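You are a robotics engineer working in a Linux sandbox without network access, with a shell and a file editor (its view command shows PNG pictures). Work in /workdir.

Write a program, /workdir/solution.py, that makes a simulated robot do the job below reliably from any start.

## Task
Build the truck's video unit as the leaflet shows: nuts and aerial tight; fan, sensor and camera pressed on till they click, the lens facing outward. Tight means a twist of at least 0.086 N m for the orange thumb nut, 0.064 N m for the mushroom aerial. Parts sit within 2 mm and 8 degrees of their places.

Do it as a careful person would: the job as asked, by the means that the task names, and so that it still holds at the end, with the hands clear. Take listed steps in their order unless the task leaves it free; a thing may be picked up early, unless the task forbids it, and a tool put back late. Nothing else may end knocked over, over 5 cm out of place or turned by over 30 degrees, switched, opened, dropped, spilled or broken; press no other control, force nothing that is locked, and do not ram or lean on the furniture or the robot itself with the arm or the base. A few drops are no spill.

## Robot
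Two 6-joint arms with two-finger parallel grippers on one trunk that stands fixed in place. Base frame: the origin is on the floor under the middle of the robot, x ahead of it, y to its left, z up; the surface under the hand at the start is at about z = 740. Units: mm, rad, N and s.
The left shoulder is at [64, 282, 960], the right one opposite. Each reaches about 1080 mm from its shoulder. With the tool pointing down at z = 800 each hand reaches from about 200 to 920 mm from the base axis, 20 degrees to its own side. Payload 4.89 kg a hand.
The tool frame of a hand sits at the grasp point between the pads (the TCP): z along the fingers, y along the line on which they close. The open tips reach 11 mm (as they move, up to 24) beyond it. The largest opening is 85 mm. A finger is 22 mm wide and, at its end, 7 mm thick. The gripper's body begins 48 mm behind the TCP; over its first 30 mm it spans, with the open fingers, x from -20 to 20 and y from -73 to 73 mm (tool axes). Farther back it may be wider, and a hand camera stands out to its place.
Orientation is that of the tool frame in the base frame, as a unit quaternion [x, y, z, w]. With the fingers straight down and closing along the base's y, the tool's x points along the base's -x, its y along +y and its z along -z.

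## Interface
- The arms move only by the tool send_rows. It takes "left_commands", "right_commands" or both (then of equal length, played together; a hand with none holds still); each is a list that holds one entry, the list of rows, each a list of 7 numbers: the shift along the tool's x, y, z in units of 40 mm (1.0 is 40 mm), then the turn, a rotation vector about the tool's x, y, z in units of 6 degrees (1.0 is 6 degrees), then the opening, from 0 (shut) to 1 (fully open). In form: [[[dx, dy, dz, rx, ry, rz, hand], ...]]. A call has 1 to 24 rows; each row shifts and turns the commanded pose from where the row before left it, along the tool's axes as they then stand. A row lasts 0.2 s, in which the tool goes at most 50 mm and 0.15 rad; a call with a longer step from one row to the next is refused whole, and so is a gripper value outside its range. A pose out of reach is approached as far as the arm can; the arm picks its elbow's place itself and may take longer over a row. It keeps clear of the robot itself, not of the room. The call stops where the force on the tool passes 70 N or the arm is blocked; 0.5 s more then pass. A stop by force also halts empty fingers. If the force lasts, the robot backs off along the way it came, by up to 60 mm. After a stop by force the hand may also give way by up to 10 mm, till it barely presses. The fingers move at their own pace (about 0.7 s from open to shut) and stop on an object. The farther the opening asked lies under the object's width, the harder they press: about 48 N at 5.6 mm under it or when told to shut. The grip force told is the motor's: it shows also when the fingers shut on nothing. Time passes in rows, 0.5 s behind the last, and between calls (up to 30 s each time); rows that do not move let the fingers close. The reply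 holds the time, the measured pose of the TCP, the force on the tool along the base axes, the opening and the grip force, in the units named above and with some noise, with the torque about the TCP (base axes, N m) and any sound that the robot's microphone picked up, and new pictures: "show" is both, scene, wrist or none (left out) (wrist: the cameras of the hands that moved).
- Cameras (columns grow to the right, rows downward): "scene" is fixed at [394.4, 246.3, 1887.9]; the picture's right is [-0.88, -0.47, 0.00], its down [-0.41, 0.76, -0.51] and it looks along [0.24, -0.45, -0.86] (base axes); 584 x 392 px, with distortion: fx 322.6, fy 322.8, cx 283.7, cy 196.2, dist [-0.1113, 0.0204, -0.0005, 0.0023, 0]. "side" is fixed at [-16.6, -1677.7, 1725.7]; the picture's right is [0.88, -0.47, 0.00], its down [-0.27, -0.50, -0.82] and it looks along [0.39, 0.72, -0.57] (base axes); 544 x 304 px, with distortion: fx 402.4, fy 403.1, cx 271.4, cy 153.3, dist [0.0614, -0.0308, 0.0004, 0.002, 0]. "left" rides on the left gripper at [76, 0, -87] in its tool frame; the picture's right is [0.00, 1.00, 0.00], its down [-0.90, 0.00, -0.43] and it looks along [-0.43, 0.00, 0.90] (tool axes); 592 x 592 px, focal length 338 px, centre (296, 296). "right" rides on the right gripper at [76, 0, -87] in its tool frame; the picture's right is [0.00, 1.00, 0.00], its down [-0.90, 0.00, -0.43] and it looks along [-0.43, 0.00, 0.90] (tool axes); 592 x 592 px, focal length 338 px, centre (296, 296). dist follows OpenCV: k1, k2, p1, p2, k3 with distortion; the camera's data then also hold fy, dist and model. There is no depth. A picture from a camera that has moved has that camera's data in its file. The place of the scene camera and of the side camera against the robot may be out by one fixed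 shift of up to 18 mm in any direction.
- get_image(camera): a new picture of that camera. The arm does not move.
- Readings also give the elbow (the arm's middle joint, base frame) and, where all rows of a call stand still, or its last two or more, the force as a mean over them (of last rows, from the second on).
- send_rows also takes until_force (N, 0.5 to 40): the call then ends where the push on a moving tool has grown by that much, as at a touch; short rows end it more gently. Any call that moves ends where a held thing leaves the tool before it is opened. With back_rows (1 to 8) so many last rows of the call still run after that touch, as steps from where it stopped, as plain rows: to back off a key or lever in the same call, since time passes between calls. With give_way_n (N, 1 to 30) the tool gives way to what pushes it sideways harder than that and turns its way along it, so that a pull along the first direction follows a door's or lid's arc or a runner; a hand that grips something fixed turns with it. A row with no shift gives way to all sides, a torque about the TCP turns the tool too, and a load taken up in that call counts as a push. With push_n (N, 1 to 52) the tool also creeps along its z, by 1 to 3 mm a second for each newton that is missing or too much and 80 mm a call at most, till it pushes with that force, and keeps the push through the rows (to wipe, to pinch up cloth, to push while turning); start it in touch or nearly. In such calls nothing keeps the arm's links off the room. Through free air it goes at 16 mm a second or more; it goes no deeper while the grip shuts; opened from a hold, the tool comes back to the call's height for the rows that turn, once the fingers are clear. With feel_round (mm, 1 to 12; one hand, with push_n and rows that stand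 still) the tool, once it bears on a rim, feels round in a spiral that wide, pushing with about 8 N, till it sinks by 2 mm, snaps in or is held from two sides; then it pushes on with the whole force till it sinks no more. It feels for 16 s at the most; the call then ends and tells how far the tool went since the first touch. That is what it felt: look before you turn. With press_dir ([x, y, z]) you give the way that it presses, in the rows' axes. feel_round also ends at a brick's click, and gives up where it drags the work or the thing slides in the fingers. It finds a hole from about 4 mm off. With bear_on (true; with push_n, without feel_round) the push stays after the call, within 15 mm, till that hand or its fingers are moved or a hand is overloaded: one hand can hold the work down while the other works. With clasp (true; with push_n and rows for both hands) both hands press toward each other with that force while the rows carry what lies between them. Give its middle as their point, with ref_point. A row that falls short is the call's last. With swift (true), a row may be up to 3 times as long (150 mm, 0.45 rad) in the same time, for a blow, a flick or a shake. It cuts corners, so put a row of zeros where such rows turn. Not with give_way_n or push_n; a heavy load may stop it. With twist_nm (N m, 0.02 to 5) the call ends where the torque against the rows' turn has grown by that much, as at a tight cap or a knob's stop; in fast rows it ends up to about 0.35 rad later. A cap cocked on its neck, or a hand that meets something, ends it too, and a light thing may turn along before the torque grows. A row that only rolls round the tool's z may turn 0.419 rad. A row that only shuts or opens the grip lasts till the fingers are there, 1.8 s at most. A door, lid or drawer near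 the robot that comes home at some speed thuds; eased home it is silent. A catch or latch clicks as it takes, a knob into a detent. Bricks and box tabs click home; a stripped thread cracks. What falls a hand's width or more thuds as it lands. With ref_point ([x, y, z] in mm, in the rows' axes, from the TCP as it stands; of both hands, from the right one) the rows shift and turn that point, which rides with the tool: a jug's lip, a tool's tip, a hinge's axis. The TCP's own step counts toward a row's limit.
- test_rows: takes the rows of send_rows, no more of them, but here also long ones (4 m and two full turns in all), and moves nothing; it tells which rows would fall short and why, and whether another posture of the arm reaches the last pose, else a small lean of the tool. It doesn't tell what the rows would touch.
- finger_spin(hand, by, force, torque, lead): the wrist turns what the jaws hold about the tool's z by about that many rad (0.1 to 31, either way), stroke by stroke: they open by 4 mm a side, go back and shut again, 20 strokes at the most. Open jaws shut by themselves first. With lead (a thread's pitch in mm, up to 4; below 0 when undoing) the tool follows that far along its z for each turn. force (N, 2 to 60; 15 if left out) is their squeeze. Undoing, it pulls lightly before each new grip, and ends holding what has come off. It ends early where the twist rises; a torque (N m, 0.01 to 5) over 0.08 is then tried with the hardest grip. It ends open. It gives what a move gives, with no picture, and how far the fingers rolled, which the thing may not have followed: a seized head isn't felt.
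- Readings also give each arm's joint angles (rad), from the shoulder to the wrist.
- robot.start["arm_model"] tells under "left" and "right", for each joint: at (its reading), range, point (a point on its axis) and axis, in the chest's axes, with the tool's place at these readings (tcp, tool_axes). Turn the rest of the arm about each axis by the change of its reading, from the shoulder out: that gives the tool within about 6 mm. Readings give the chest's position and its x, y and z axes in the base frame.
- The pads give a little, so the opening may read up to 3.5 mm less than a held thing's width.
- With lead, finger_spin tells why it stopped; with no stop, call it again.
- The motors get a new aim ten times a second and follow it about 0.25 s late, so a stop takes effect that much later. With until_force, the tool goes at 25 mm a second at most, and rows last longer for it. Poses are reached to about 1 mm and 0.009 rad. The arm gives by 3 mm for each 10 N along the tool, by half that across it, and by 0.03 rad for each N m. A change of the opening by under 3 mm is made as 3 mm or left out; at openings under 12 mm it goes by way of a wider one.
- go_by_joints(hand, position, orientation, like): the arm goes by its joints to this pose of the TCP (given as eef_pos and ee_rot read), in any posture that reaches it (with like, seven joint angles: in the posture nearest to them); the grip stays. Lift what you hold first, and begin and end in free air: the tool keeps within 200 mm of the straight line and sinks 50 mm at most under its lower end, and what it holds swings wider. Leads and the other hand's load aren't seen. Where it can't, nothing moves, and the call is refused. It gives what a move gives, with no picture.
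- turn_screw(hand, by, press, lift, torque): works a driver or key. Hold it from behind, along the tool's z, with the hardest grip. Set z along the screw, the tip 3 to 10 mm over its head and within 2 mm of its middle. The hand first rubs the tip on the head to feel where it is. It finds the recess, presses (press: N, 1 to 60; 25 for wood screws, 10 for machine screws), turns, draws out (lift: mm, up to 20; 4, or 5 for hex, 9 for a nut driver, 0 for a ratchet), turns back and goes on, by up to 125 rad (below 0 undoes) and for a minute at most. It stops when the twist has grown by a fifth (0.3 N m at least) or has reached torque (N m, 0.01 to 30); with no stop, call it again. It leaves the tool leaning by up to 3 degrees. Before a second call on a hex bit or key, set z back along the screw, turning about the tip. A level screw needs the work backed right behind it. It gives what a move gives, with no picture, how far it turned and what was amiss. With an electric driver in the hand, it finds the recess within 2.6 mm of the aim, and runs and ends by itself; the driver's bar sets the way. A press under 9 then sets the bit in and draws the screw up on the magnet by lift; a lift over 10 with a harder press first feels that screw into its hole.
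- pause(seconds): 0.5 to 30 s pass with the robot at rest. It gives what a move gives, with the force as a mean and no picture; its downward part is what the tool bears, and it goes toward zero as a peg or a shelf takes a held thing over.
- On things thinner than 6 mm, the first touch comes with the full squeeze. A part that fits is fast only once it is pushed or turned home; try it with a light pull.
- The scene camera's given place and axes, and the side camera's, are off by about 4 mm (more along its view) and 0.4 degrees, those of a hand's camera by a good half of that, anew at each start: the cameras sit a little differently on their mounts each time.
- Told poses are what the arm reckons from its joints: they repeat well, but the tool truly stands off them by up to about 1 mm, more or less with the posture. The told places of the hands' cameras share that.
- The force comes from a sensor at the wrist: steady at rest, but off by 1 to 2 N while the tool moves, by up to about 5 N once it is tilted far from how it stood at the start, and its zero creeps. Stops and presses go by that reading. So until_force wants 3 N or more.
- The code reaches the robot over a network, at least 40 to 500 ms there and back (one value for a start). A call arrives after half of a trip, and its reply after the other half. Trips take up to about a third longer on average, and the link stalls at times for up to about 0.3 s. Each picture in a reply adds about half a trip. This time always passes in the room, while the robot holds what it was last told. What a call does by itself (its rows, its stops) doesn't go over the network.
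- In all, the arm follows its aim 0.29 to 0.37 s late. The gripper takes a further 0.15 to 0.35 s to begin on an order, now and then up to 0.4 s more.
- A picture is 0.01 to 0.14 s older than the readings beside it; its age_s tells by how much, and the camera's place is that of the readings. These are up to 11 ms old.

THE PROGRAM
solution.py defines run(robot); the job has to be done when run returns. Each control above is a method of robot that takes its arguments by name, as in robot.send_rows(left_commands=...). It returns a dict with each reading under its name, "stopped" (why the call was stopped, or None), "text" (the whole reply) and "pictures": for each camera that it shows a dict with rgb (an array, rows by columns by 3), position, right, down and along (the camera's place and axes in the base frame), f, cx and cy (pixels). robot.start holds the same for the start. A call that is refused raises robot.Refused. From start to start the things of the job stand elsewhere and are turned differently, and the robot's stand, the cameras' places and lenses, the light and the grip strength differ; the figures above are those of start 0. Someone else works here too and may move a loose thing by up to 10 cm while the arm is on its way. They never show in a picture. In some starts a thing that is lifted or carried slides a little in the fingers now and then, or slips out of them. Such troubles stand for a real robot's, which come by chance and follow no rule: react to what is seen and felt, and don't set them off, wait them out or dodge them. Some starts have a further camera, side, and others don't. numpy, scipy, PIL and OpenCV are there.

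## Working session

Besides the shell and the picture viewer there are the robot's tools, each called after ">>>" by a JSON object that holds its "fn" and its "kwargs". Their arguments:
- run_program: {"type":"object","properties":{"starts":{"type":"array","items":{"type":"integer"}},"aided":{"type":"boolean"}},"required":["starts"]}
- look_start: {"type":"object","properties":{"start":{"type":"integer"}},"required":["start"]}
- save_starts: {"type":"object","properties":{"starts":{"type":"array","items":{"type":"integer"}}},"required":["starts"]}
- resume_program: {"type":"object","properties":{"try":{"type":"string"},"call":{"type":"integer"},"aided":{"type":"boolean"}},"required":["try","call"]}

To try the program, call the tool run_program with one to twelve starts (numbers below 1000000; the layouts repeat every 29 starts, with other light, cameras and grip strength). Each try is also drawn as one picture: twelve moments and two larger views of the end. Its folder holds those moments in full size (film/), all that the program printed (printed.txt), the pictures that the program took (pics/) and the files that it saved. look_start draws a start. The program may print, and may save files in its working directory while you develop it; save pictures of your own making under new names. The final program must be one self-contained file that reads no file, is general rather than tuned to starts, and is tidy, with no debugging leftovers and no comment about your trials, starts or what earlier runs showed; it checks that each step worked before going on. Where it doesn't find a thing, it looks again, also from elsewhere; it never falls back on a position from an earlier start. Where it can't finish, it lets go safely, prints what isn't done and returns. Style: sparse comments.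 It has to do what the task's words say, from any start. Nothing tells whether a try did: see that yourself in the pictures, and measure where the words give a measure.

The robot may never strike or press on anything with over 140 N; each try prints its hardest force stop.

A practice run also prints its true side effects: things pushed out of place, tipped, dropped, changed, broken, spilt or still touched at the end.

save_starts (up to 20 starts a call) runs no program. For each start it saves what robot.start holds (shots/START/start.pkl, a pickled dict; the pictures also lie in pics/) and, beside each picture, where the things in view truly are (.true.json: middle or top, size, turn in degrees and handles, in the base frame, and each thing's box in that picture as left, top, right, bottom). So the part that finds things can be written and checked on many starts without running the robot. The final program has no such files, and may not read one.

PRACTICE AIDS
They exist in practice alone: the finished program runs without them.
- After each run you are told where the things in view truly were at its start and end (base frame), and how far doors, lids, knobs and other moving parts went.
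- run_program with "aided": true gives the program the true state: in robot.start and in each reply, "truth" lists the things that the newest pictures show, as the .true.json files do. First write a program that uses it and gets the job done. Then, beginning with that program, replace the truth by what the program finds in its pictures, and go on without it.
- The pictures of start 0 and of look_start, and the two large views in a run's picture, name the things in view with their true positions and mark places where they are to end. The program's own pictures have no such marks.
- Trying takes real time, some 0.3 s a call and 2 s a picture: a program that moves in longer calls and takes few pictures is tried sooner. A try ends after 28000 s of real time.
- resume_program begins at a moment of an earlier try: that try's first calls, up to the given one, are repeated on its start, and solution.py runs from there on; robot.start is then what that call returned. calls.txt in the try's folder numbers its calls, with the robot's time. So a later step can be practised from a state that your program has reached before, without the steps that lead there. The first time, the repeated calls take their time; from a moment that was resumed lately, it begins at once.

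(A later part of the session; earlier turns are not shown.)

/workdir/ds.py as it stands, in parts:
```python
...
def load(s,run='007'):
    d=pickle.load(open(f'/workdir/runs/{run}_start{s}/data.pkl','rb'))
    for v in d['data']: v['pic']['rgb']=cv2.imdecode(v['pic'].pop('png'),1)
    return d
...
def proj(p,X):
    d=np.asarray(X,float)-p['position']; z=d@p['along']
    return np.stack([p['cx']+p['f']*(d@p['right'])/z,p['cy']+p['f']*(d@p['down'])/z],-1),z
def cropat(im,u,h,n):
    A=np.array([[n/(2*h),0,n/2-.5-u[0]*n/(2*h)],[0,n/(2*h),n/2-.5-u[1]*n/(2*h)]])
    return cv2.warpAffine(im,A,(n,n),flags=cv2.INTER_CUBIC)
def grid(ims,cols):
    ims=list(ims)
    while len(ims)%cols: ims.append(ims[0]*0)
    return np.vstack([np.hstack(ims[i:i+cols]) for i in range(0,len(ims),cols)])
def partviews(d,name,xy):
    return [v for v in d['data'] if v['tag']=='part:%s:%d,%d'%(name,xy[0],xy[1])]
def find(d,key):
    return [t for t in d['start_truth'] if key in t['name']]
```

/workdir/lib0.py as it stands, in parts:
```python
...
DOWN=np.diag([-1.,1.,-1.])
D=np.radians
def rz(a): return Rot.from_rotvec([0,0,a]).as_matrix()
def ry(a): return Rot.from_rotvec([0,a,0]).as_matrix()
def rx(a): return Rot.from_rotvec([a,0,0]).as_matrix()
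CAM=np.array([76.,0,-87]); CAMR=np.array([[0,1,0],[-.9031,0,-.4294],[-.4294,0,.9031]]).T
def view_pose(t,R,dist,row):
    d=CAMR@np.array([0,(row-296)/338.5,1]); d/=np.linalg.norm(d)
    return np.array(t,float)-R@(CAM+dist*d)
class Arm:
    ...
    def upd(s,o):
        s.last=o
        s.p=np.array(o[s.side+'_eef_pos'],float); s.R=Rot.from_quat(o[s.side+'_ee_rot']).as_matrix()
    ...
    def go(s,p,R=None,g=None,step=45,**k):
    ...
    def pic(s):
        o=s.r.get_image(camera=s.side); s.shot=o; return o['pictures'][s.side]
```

View /workdir/v/a.png

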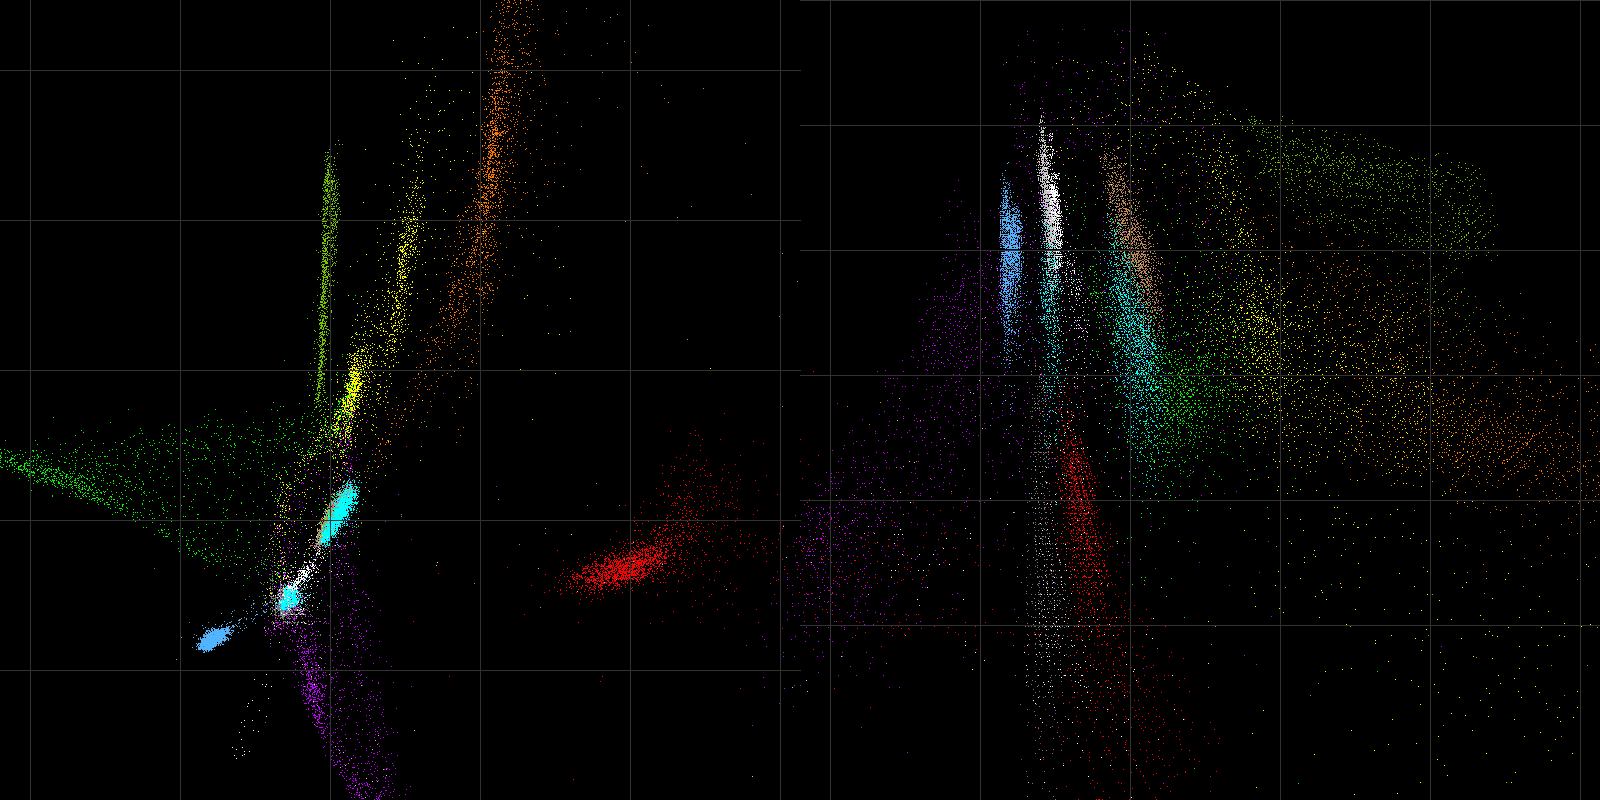

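```bash
cd /workdir && ls && cat lib0.py && cat vis0.py && cat ds.py
```

```text
cal.pkl
crop.py
ds.py
lib0.py
mont.py
pics
runs
shots
solution.py
start0
t.py
v
vis0.py
import numpy as np, cv2, pickle, time
from scipy.spatial.transform import Rotation as Rot
DOWN=np.diag([-1.,1.,-1.])
D=np.radians
def rz(a): return Rot.from_rotvec([0,0,a]).as_matrix()
def ry(a): return Rot.from_rotvec([0,a,0]).as_matrix()
def rx(a): return Rot.from_rotvec([a,0,0]).as_matrix()
CAM=np.array([76.,0,-87]); CAMR=np.array([[0,1,0],[-.9031,0,-.4294],[-.4294,0,.9031]]).T
def view_pose(t,R,dist,row):
    d=CAMR@np.array([0,(row-296)/338.5,1]); d/=np.linalg.norm(d)
    return np.array(t,float)-R@(CAM+dist*d)
class Arm:
    def __init__(s,robot,side):
        s.r=robot; s.side=side; s.upd(robot.start); s.g=min(1,s.last[side+'_opening']/85); s.sync()
    def sync(s): s.cp=s.p.copy(); s.cR=s.R.copy()
    def upd(s,o):
        s.last=o
        s.p=np.array(o[s.side+'_eef_pos'],float); s.R=Rot.from_quat(o[s.side+'_ee_rot']).as_matrix()
    def rows(s,p,R,g,step=45,ang=0.14):
        rv=Rot.from_matrix(s.cR.T@R).as_rotvec(); d=np.array(p)-s.cp
        n=int(max(1,np.ceil(np.linalg.norm(d)/step),np.ceil(np.linalg.norm(rv)/ang)))
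        out=[];Rc=s.cR
        for i in range(n):
            out.append([*(Rc.T@d/n/40),*(rv/n/np.radians(6)),g]); Rc=Rc@Rot.from_rotvec(rv/n).as_matrix()
        return [[float(x) for x in r] for r in out]
    def send(s,rows,**k):
        o=s.r.send_rows(**{s.side+'_commands':[rows]},**k); s.upd(o); return o
    def go(s,p,R=None,g=None,step=45,**k):
        if R is None: R=s.cR
        if g is not None: s.g=g
        rows=s.rows(p,R,s.g,step)
        for i in range(0,len(rows),24):
            o=s.send(rows[i:i+24],**k)
            if o['stopped']: break
        s.cp=np.array(p,float); s.cR=R
        if o['stopped'] or np.linalg.norm(s.p-s.cp)>3: s.sync()
        return o
    def pic(s):
        o=s.r.get_image(camera=s.side); s.shot=o; return o['pictures'][s.side]
import numpy as np, cv2
from scipy.spatial import ConvexHull
from scipy.spatial.transform import Rotation as Rot
def rot(v): return cv2.Rodrigues(np.asarray(v,float))[0]
def rz(a): return rot([0,0,a])
def circle(r,z,c=(0,0),n=32):
    a=np.arange(n)*2*np.pi/n
    return np.c_[c[0]+r*np.cos(a),c[1]+r*np.sin(a),np.full(n,z)]
def rrect(lx,ly,r,z,c=(0,0)):
    out=[]
    for k,(sx,sy) in enumerate([(1,1),(-1,1),(-1,-1),(1,-1)]):
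        a=(k+np.linspace(0,1,4))*np.pi/2
        out.append(np.c_[c[0]+sx*(lx/2-r)+r*np.cos(a),c[1]+sy*(ly/2-r)+r*np.sin(a),np.full(4,z)])
    return np.vstack(out)
class View:
    def __init__(s,p,fix=np.zeros(6)):
        s.rgb=p['rgb']; s.f=p['f']; s.c=np.array([p['cx'],p['cy']])-0.5*HALF
        U,_,V=np.linalg.svd(np.c_[p['right'],p['down'],p['along']]); s.R0=U@V; s.C0=np.array(p['position'],float); s.set(fix)
    def set(s,fix): s.C=s.C0+s.R0@fix[:3]; s.R=s.R0@rot(fix[3:])
    def proj(s,X):
        d=(X-s.C)@s.R
        return s.c+s.f*d[...,:2]/d[...,2:]
    def ray(s,u):
        u=np.asarray(u,float); d=np.concatenate([(u-s.c)/s.f,np.ones(u.shape[:-1]+(1,))],-1)@s.R.T
        return d
    def onz(s,u,z):
        d=s.ray(u); return s.C+d*((z-s.C[2])/d[...,2:])
    def jac(s,X,n):
        d=(X-s.C)@s.R
        return (np.c_[n,-(n*d[:,:2]).sum(1)/d[:,2]]*(s.f/d[:,2:]))@s.R.T
HALF=1
def along(im,u,n,t):
    m=(u[:,None]+n[:,None]*t[None,:,None]).astype(np.float32)
    return cv2.remap(im,m[...,0],m[...,1],cv2.INTER_CUBIC,borderMode=cv2.BORDER_REPLICATE)
import pickle,cv2,glob,numpy as np
def load(s,run='007'):
    d=pickle.load(open(f'/workdir/runs/{run}_start{s}/data.pkl','rb'))
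    for v in d['data']: v['pic']['rgb']=cv2.imdecode(v['pic'].pop('png'),1)
    return d
S=[0,3,6,12,13,16,19,20,21,26]
def proj(p,X):
    d=np.asarray(X,float)-p['position']; z=d@p['along']
    return np.stack([p['cx']+p['f']*(d@p['right'])/z,p['cy']+p['f']*(d@p['down'])/z],-1),z
def cropat(im,u,h,n):
    A=np.array([[n/(2*h),0,n/2-.5-u[0]*n/(2*h)],[0,n/(2*h),n/2-.5-u[1]*n/(2*h)]])
    return cv2.warpAffine(im,A,(n,n),flags=cv2.INTER_CUBIC)
def grid(ims,cols):
    ims=list(ims)
    while len(ims)%cols: ims.append(ims[0]*0)
    return np.vstack([np.hstack(ims[i:i+cols]) for i in range(0,len(ims),cols)])
def partviews(d,name,xy):
    return [v for v in d['data'] if v['tag']=='part:%s:%d,%d'%(name,xy[0],xy[1])]
def find(d,key):
    return [t for t in d['start_truth'] if key in t['name']]
```

```bash
cd /workdir && cat solution.py && ls runs && cat shots/0/*.true.json 2>/dev/null | head -c 3000; ls shots/0 shots/0/pics
```

```text
import numpy as np, cv2, pickle, time
from scipy.spatial.transform import Rotation as Rot
DOWN=np.diag([-1.,1.,-1.])
D=np.radians
def rz(a): return Rot.from_rotvec([0,0,a]).as_matrix()
def ry(a): return Rot.from_rotvec([0,a,0]).as_matrix()
def rx(a): return Rot.from_rotvec([a,0,0]).as_matrix()
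CAM=np.array([76.,0,-87]); CAMR=np.array([[0,1,0],[-.9031,0,-.4294],[-.4294,0,.9031]]).T
def view_pose(t,R,dist,row):
    d=CAMR@np.array([0,(row-296)/338.5,1]); d/=np.linalg.norm(d)
    return np.array(t,float)-R@(CAM+dist*d)
class Arm:
    def __init__(s,robot,side):
        s.r=robot; s.side=side; s.upd(robot.start); s.g=min(1,s.last[side+'_opening']/85); s.sync()
    def sync(s): s.cp=s.p.copy(); s.cR=s.R.copy()
    def upd(s,o):
        s.last=o
        s.p=np.array(o[s.side+'_eef_pos'],float); s.R=Rot.from_quat(o[s.side+'_ee_rot']).as_matrix()
    def rows(s,p,R,g,step=45,ang=0.14):
        rv=Rot.from_matrix(s.cR.T@R).as_rotvec(); d=np.array(p)-s.cp
        n=int(max(1,np.ceil(np.linalg.norm(d)/step),np.ceil(np.linalg.norm(rv)/ang)))
        out=[];Rc=s.cR
        for i in range(n):
            out.append([*(Rc.T@d/n/40),*(rv/n/np.radians(6)),g]); Rc=Rc@Rot.from_rotvec(rv/n).as_matrix()
        return [[float(x) for x in r] for r in out]
    def send(s,rows,**k):
        o=s.r.send_rows(**{s.side+'_commands':[rows]},**k); s.upd(o); return o
    def go(s,p,R=None,g=None,step=45,**k):
        if R is None: R=s.cR
        if g is not None: s.g=g
        rows=s.rows(p,R,s.g,step)
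        for i in range(0,len(rows),24):
            o=s.send(rows[i:i+24],**k)
            if o['stopped']: break
        s.cp=np.array(p,float); s.cR=R
        if o['stopped'] or np.linalg.norm(s.p-s.cp)>3: s.sync()
        return o
    def pic(s):
        o=s.r.get_image(camera=s.side); s.shot=o; return o['pictures'][s.side]
def run(robot):
    A={'left':Arm(robot,'left'),'right':Arm(robot,'right')}
    home={'left':[430,430,1050],'right':[430,-430,1050]}
    data=[]; known={}
    def snap(a,tag):
        p=a.pic(); T=a.shot.get('truth',[])
        for t in T: known[t['name']]=t
        p=dict(p); p['png']=cv2.imencode('.png',p.pop('rgb'))[1]
        data.append(dict(side=a.side,tag=tag,pic=p,truth=T,p=a.p.copy(),R=a.R.copy(),q=a.last[a.side+'_joint angles'],w=a.last[a.side+'_opening']))
        return T
    def reach(a,p):
        b=np.array([60,420 if a.side=='left' else -420]); d=np.array(p[:2])-b; n=np.linalg.norm(d)
        lim=np.hypot(np.sqrt(805**2-(p[2]+242-960)**2)+100,134)
        if n>lim: p=np.r_[b+d*lim/n,p[2]]
        return p
    A['left'].go(home['left'],DOWN)
    R=A['right']; R.go([620,-20,1060],DOWN); T=snap(R,'first')
    M=np.array(known['roof mount']['centre']) if 'roof mount' in known else np.array([680.,55,0]); M[2]=749
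    parts=[t for t in T if t['name'].split()[-1] in('grommet','standoff','nut','fan','camera','sensor','aerial') or t['name'].startswith(('green','purple'))]
    parts0=[t for t in robot.start['truth'] if t['name'].split()[-1] in('grommet','standoff','nut','fan','camera','sensor','aerial') or t['name'].startswith(('green','purple'))]
    for side in('right','left'):
        a=A[side]; sg=1 if side=='left' else -1
        a.go([M[0]-50,M[1]+sg*60,950],DOWN)
        for dx,dy in[(-60,60),(-60,200),(70,200),(70,60)]:
            a.go(reach(a,[M[0]+dx,M[1]+sg*dy,890]),DOWN); snap(a,'survey')
        for yaw,ty,tx in[(-75,0,0),(0,-22,0),(0,0,0),(0,0,sg*-22),(75,0,0)]:
            Rr=rz(D(yaw))@rx(D(tx))@ry(D(ty))@DOWN
            p=view_pose(M,Rr,185 if ty==0 else 200,235); p[2]=max(p[2],830)
            a.go(p,Rr); snap(a,'calib')
        a.go([M[0],M[1],850],DOWN)
        mine=sorted([t for t in parts0 if (t['centre'][1]>M[1])==(side=='left')],key=lambda t:t['centre'][0])
        for t in mine:
            c=np.array(t['centre'])
            for off in([76-10,0],[-5,-sg*35]):
                a.go(reach(a,[c[0]+off[0],c[1]+off[1],815]),DOWN) if c[0]+off[0]<M[0]+165 else a.go(reach(a,[c[0]-20,c[1]+sg*35,815]),DOWN)
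                snap(a,'part:%s:%d,%d'%(t['name'],c[0],c[1]))
        a.go([a.p[0]-50,a.p[1],950]); a.go(home[side],DOWN)
    pickle.dump(dict(data=data,known=known,start_truth=robot.start['truth']),open('data.pkl','wb'))
003_start0
004_start0
005_start0
006_start1
006_start2
006_start4
006_start8
007_start0
007_start12
007_start13
007_start16
007_start19
007_start20
007_start21
007_start26
007_start3
007_start6
shots/0:
pics
start.pkl

shots/0/pics:
000_left.json
000_left.png
000_left.true.json
000_right.json
000_right.png
000_right.true.json
000_scene.json
000_scene.png
000_scene.true.json
000_side.json
000_side.png
000_side.true.json
```

View /workdir/start0/pics/000_right.png

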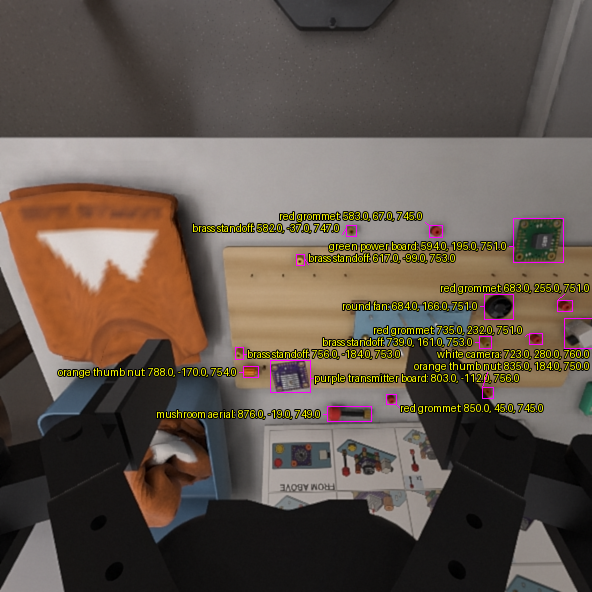

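```bash
cd /workdir && cat shots/0/pics/000_right.true.json | head -c 2500; echo; ls v | head -80
```

```text
{"time_s": 0.0, "things": [{"name": "red grommet", "centre": [583.0, 67.0, 745.0], "size": [12.0, 11.0, 10.0], "yaw": -33.0, "tilt": 0, "foot_top_z": [740.0, 750.0], "box": [429, 225, 442, 237]}, {"name": "brass standoff", "centre": [617.0, -99.0, 753.0], "size": [10.0, 10.0, 14.0], "yaw": 111.0, "tilt": 0, "foot_top_z": [746.0, 760.0], "box": [296, 254, 304, 265]}, {"name": "red grommet", "centre": [850.0, 45.0, 745.0], "size": [12.0, 11.0, 10.0], "yaw": -93.0, "tilt": 0, "foot_top_z": [740.0, 750.0], "box": [386, 394, 396, 404]}, {"name": "brass standoff", "centre": [739.0, 161.0, 753.0], "size": [10.0, 10.0, 14.0], "yaw": -113.0, "tilt": 0, "foot_top_z": [746.0, 760.0], "box": [479, 336, 491, 348]}, {"name": "red grommet", "centre": [735.0, 232.0, 751.0], "size": [12.0, 11.0, 10.0], "yaw": -102.0, "tilt": 0, "foot_top_z": [746.0, 756.0], "box": [529, 333, 542, 344]}, {"name": "brass standoff", "centre": [582.0, -37.0, 747.0], "size": [10.0, 10.0, 14.0], "yaw": 39.0, "tilt": 0, "foot_top_z": [740.0, 754.0], "box": [346, 225, 356, 236]}, {"name": "red grommet", "centre": [683.0, 255.0, 751.0], "size": [12.0, 11.0, 10.0], "yaw": -117.0, "tilt": 0, "foot_top_z": [746.0, 756.0], "box": [557, 300, 572, 311]}, {"name": "brass standoff", "centre": [756.0, -184.0, 753.0], "size": [10.0, 10.0, 14.0], "yaw": -20.0, "tilt": 0, "foot_top_z": [746.0, 760.0], "box": [235, 347, 243, 359]}, {"name": "green power board", "centre": [594.0, 195.0, 751.0], "size": [52.0, 52.0, 13.0], "yaw": 1.0, "tilt": 10, "foot_top_z": [740.0, 762.0], "box": [513, 218, 563, 262]}, {"name": "purple transmitter board", "centre": [803.0, -112.0, 756.0], "size": [52.0, 52.0, 20.0], "yaw": -171.0, "tilt":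 0, "foot_top_z": [746.0, 766.0], "box": [270, 360, 310, 392]}, {"name": "orange thumb nut", "centre": [835.0, 184.0, 750.0], "size": [16.0, 16.0, 20.0], "yaw": 26.0, "tilt": 59, "foot_top_z": [736.0, 764.0], "box": [482, 387, 493, 398]}, {"name": "orange thumb nut", "centre": [788.0, -170.0, 754.0], "size": [16.0, 16.0, 20.0], "yaw": -3.0, "tilt": 90, "foot_top_z": [744.0, 764.0], "box": [243, 366, 258, 377]}, {"name": "round fan", "centre": [684.0, 166.0, 751.0], "size": [32.0, 32.0, 11.0], "yaw": 177.0, "tilt": 0, "foot_top_z": [746.0, 757.0], "box": [484, 294, 513, 319]}, {"name": "white camera", "centre": [723.0, 280.0, 760.0], "size": [30.0, 24.0, 28.0], "yaw": 127.0, "tilt": 0, "foot_top_z": [746.0, 774.0], "box": [564, 318, 592, 348]}, {"name": "yellow position sensor", "centre": [836.
a.png
b.png
```

```bash
cd /workdir && cat > t.py <<'E'
import json,glob,numpy as np,collections
names=collections.Counter()
L={}
for s in range(29):
    T={}
    for f in glob.glob(f'shots/{s}/pics/*.true.json'):
        for t in json.load(open(f))['things']: T[(t['name'],tuple(t['centre']))]=t
    L[s]=list(T.values())
    for t in L[s]: names[t['name']]+=1
print(names)
print([ {k:v for k,v in t.items() if k!='box'} for t in L[0] if not any(k in t['name'] for k in('grommet','standoff','nut'))])
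E
python t.py
```

```text
Counter({'red grommet': 112, 'brass standoff': 112, 'orange thumb nut': 58, 'green power board': 29, 'purple transmitter board': 29, 'round fan': 29, 'white camera': 29, 'yellow position sensor': 29, 'mushroom aerial': 29, 'folded club t-shirt': 4, 'caddy': 2, 'thermometer': 1, 'transponder': 1})
[{'name': 'green power board', 'centre': [594.0, 195.0, 751.0], 'size': [52.0, 52.0, 13.0], 'yaw': 1.0, 'tilt': 10, 'foot_top_z': [740.0, 762.0]}, {'name': 'purple transmitter board', 'centre': [803.0, -112.0, 756.0], 'size': [52.0, 52.0, 20.0], 'yaw': -171.0, 'tilt': 0, 'foot_top_z': [746.0, 766.0]}, {'name': 'round fan', 'centre': [684.0, 166.0, 751.0], 'size': [32.0, 32.0, 11.0], 'yaw': 177.0, 'tilt': 0, 'foot_top_z': [746.0, 757.0]}, {'name': 'white camera', 'centre': [723.0, 280.0, 760.0], 'size': [30.0, 24.0, 28.0], 'yaw': 127.0, 'tilt': 0, 'foot_top_z': [746.0, 774.0]}, {'name': 'yellow position sensor', 'centre': [836.0, 90.0, 750.0], 'size': [24.0, 24.0, 14.0], 'yaw': 49.0, 'tilt': 19, 'foot_top_z': [738.0, 763.0]}, {'name': 'mushroom aerial', 'centre': [876.0, -19.0, 749.0], 'size': [22.0, 22.0, 67.0], 'yaw': -171.0, 'tilt': 86, 'foot_top_z': [733.0, 765.0]}]
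```

```bash
cd /workdir && cat > t.py <<'E'
from ds import *
ims=[]
for s in [0,6,13,21]:
    d=load(s)
    for key in ['aerial','white camera','sensor','fan','nut','green power','purple']:
        t=find(d,key)
        if not t: ims+= [np.zeros((200,200,3),np.uint8)]; continue
        t=t[0]; vs=partviews(d,t['name'],t['centre'])
        if not vs: ims+= [np.zeros((200,200,3),np.uint8)]; continue
        v=vs[1]; u,z=proj(v['pic'],t['centre']); ims.append(cropat(v['pic']['rgb'],u,45*338/z,200))
cv2.imwrite('v/a.png',grid(ims,7)[...,::-1])
E
python t.py
```

```text
(no output)
```

View /workdir/v/a.png

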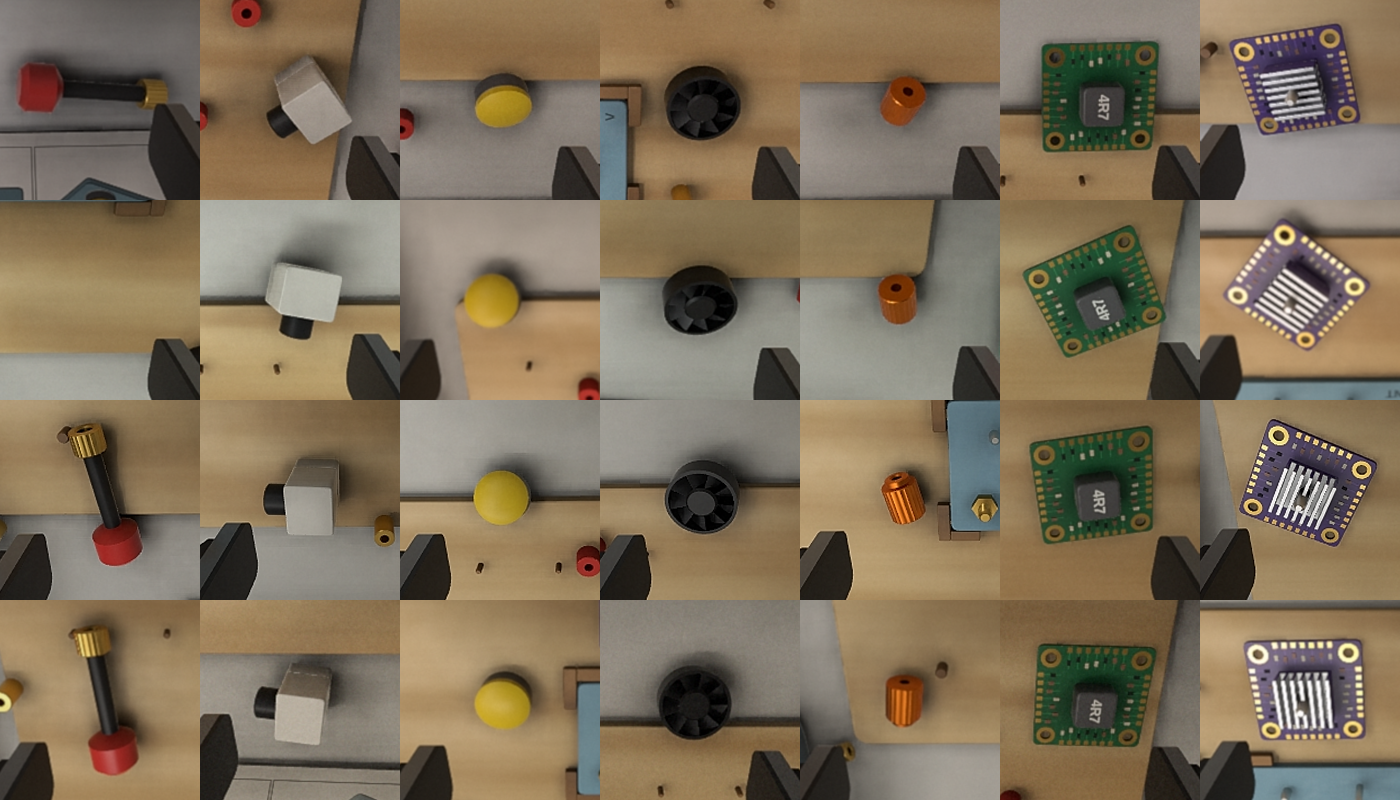

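```bash
cd /workdir && ls -la v
```

```text
total 4564
drwxr-xr-x 2 agent agent    4096 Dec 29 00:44 .
drwxr-xr-x 7 agent agent    4096 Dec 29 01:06 ..
-rw-r--r-- 1 agent agent 1430387 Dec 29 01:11 a.png
-rw-r--r-- 1 agent agent 3229702 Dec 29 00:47 b.png
```

```bash
cd /workdir && ls runs/005_start0/pics | head -40; ls runs/006_start1/pics; cat mont.py; cat runs/005_start0/calls.txt | head -30
```

```text
000_left.json
000_left.png
000_right.json
000_right.png
000_scene.json
000_scene.png
000_side.json
000_side.png
043_right.json
043_right.png
056_right.json
056_right.png
068_right.json
068_right.png
080_right.json
080_right.png
092_right.json
092_right.png
000_left.json
000_left.png
000_right.json
000_right.png
000_scene.json
000_scene.png
000_side.json
000_side.png
058_right.json
058_right.png
061_right.json
061_right.png
import sys,cv2,numpy as np
# mont.py out scale cols rot files...
out,sc,cols,rot=sys.argv[1],float(sys.argv[2]),int(sys.argv[3]),int(sys.argv[4])
ims=[]
for f in sys.argv[5:]:
    a=cv2.imread(f)
    if rot: a=a[::-1,::-1].copy()
    a=cv2.resize(a,None,fx=sc,fy=sc,interpolation=cv2.INTER_CUBIC if sc>1 else cv2.INTER_AREA)
    cv2.putText(a,f.split('/')[-1][:-4],(5,15),0,0.5,(0,255,255),1); ims.append(a)
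h=max(i.shape[0] for i in ims);w=max(i.shape[1] for i in ims)
ims=[np.pad(i,((0,h-i.shape[0]),(0,w-i.shape[1]),(0,0))) for i in ims]
while len(ims)%cols: ims.append(ims[0]*0)
cv2.imwrite(out,np.vstack([np.hstack(ims[i:i+cols]) for i in range(0,len(ims),cols)]))
1 1.6 s send_rows
2 3.9 s send_rows
3 4.9 s send_rows
4 5.9 s send_rows
5 7.0 s send_rows
6 9.6 s pause
7 10.6 s send_rows
8 11.7 s send_rows
9 12.7 s send_rows
10 13.8 s send_rows
11 14.8 s send_rows
12 15.8 s send_rows
13 16.9 s send_rows
14 17.9 s send_rows
15 18.9 s send_rows
16 20.0 s send_rows
17 21.0 s send_rows
18 22.1 s send_rows
19 23.1 s send_rows
20 24.1 s send_rows
21 25.2 s send_rows
22 26.2 s send_rows
23 27.2 s send_rows
24 28.3 s send_rows
25 29.3 s send_rows
26 30.4 s send_rows
27 32.1 s send_rows
28 33.2 s send_rows
29 36.4 s send_rows
30 37.7 s pause
```

```bash
cd /workdir && python mont.py v/a.png 0.8 3 0 runs/005_start0/pics/0{43,56,68,80,92}_right.png runs/006_start1/pics/061_right.png
```

```text
(no output)
```

View /workdir/v/a.png

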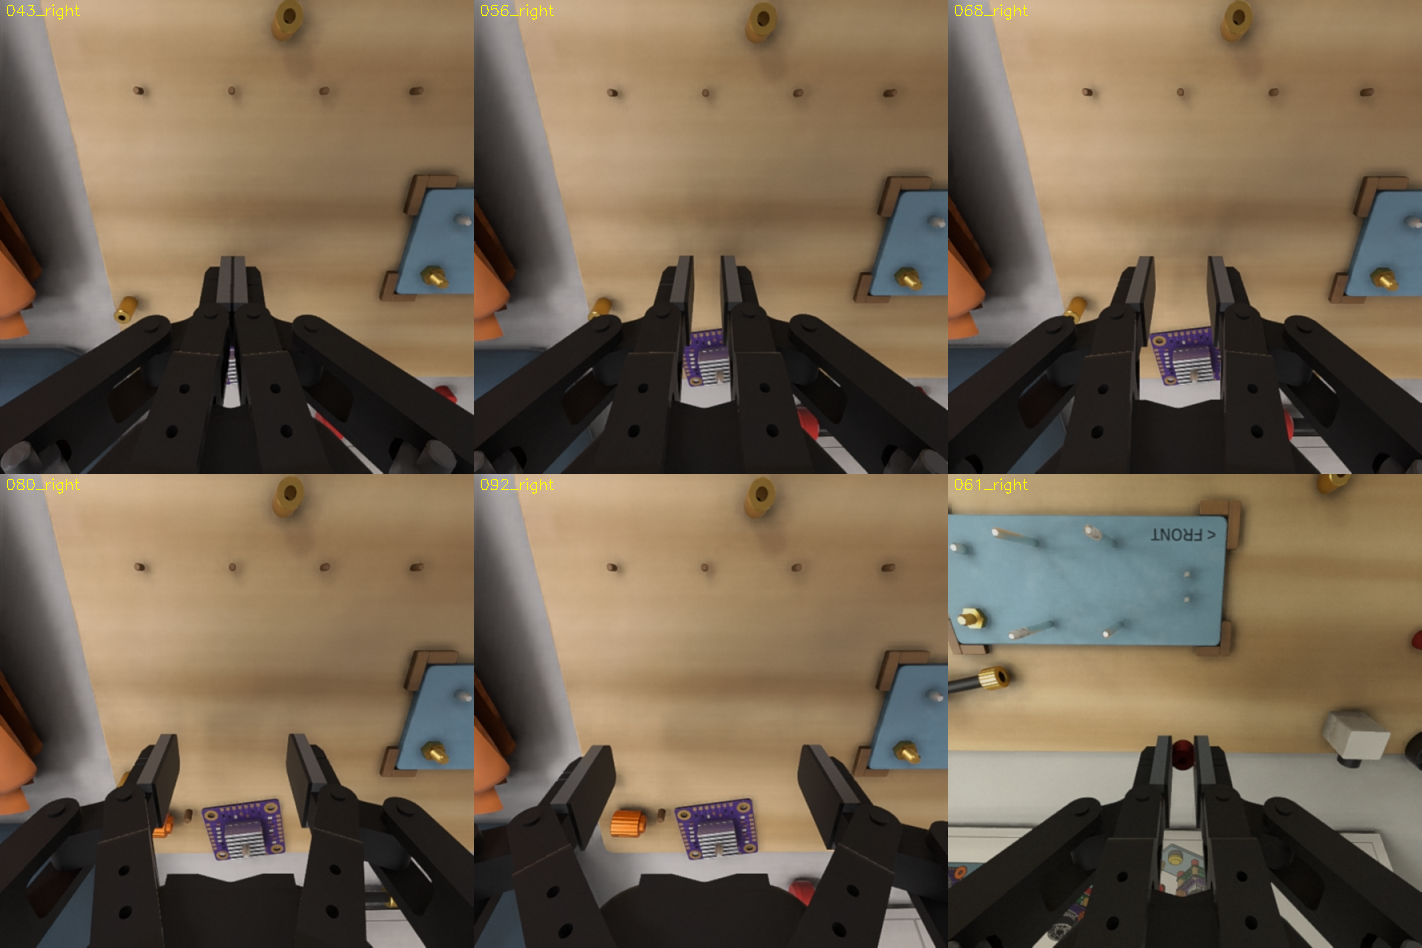

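```bash
cd /workdir && cp solution.py collect.py && cat lib0.py > solution.py && cat >> solution.py <<'E'
def run(robot):
    L=Arm(robot,'left'); R=Arm(robot,'right')
    out=[]
    L.go([560,200,900],DOWN)
    Rr=rx(D(90))@rz(D(-90))@ry(D(25.4))@DOWN
    Rr=rx(D(64.6))@rz(D(-90))@DOWN
    print(Rr@CAMR[:,2], Rr@CAM)
    Rr=rx(D(64.6))@rz(D(90))@DOWN if (Rr@CAMR[:,2])[1]<0.95 else Rr
    print(Rr@CAMR[:,2], Rr@CAM)
    p=view_pose([560,200,940],Rr,300,230)
    print(p)
    R.go([560,-150,1000],DOWN); R.go(p,Rr)
    for yaw,ws in [(0,[85,20]),(-90,[0,20,45,85])]:
        for w in ws:
            L.go([560,200,900],rz(D(yaw))@DOWN,g=w/85); L.go([560,200,900],g=w/85); L.upd(robot.pause(seconds=1))
            out.append(dict(pic=R.pic(),p=L.p,R=L.R,w=L.last['left_opening']))
    pickle.dump(out,open('hand.pkl','wb'))
E
```

```text
(no output)
```

>>> {"fn": "run_program", "kwargs": {"starts": [0], "aided": true}}

```text
start 0: the program ran to its end; ended at 35 s after 27 calls; force stops 0; side effects: none; picture: runs/008_start0/film.png
truly, at the start (base frame, mm): red grommet middle [583.0, 67.0, 745.0], turned -33.0 degrees; brass standoff middle [617.0, -99.0, 753.0], turned 111.0 degrees; red grommet middle [850.0, 45.0, 745.0], turned -93.0 degrees; brass standoff middle [739.0, 161.0, 753.0], turned -113.0 degrees; red grommet middle [735.0, 232.0, 751.0], turned -102.0 degrees; brass standoff middle [582.0, -37.0, 747.0], turned 39.0 degrees; red grommet middle [683.0, 255.0, 751.0], turned -117.0 degrees; brass standoff middle [756.0, -184.0, 753.0], turned -20.0 degrees; green power board middle [594.0, 195.0, 751.0], turned 1.0 degrees; purple transmitter board middle [803.0, -112.0, 756.0], turned -171.0 degrees; orange thumb nut middle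 [835.0, 184.0, 750.0], turned 26.0 degrees; orange thumb nut middle [788.0, -170.0, 754.0], turned -3.0 degrees; round fan middle [684.0, 166.0, 751.0], turned 177.0 degrees; white camera middle [723.0, 280.0, 760.0], turned 127.0 degrees; yellow position sensor middle [836.0, 90.0, 750.0], turned 49.0 degrees; mushroom aerial middle [876.0, -19.0, 749.0], turned -171.0 degrees
truly, at the end (base frame, mm): red grommet middle [583.0, 67.0, 745.0], turned -33.0 degrees; brass standoff middle [739.0, 161.0, 753.0], turned -113.0 degrees; red grommet middle [735.0, 232.0, 751.0], turned -102.0 degrees; red grommet middle [683.0, 255.0, 751.0], turned -117.0 degrees; green power board middle [594.0, 195.0, 751.0], turned 1.0 degrees; purple transmitter board middle [803.0, -112.0, 756.0], turned -171.0 degrees; orange thumb nut middle [835.0, 184.0, 750.0], turned 26.0 degrees; round fan middle [684.0, 166.0, 751.0], turned 177.0 degrees; white camera middle [723.0, 280.0, 760.0], turned 127.0 degrees; yellow position sensor middle [836.0, 90.0, 750.0], turned 49.0 degrees; mushroom aerial middle [876.0, -19.0, 749.0], turned -171.0 degrees; roof mount middle [715.0, 55.0, 768.0], turned -90.0 degrees; video kit board middle [715.0, 55.0, 747.0], turned -90.0 degrees; caddy middle [632.0, 417.0, 757.0], turned -90.0 degrees; transponder middle [765.0, 360.0, 748.0], turned -102.0 degrees; stopwatch middle [771.0, 437.0, 748.0], turned -82.0 degrees
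[ 9.53459534e-17  6.31617357e-01 -7.75263494e-01] [-1.68753900e-14 -4.59911003e+01  1.05970839e+02]
[9.53459534e-17 9.99986849e-01 5.20855779e-04] [-1.68753900e-14 -1.11189241e+02 -3.13361257e+01]
[ 560.           16.70422591 1028.59497748]
```

```bash
cd /workdir && cat > t.py <<'E'
import pickle,cv2,numpy as np
from ds import proj,grid
H=pickle.load(open('runs/008_start0/hand.pkl','rb'))
ims=[]
for k,h in enumerate(H):
    ax=0 if k<2 else 1
    a=np.arange(-125,125,.5); z=np.arange(-200,40,.5)
    A,Z=np.meshgrid(a,z)
    P=np.zeros(A.shape+(3,)); P[...,ax]=A; P[...,2]=Z
    cam=h['R'].T@(h['pic']['position']-h['p'])
    P[...,1-ax]=np.sign(cam[1-ax])*8
    u,_=proj(h['pic'],P@h['R'].T+h['p'])
    im=cv2.remap(h['pic']['rgb'],(u[...,0]-.5).astype('f'),(u[...,1]-.5).astype('f'),cv2.INTER_CUBIC)
    im=(255*(im/255.)**.6).astype(np.uint8)
    for v in range(-120,121,20):
        x=int((v+125)*2); im[::4,x]=(0,255,255); cv2.putText(im,str(v),(x-12,475),0,.35,(255,255,0),1)
    for v in range(-200,40,20):
        y=int((v+200)*2); im[y,::4]=(0,255,255); cv2.putText(im,str(v),(0,y+4),0,.35,(255,255,0),1)
    cv2.putText(im,'w=%.0f'%h['w'],(400,20),0,.6,(255,255,0),1)
    ims.append(im)
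cv2.imwrite('v/a.png',grid(ims,3)[...,::-1])
E
python t.py
```

```text
(no output)
```

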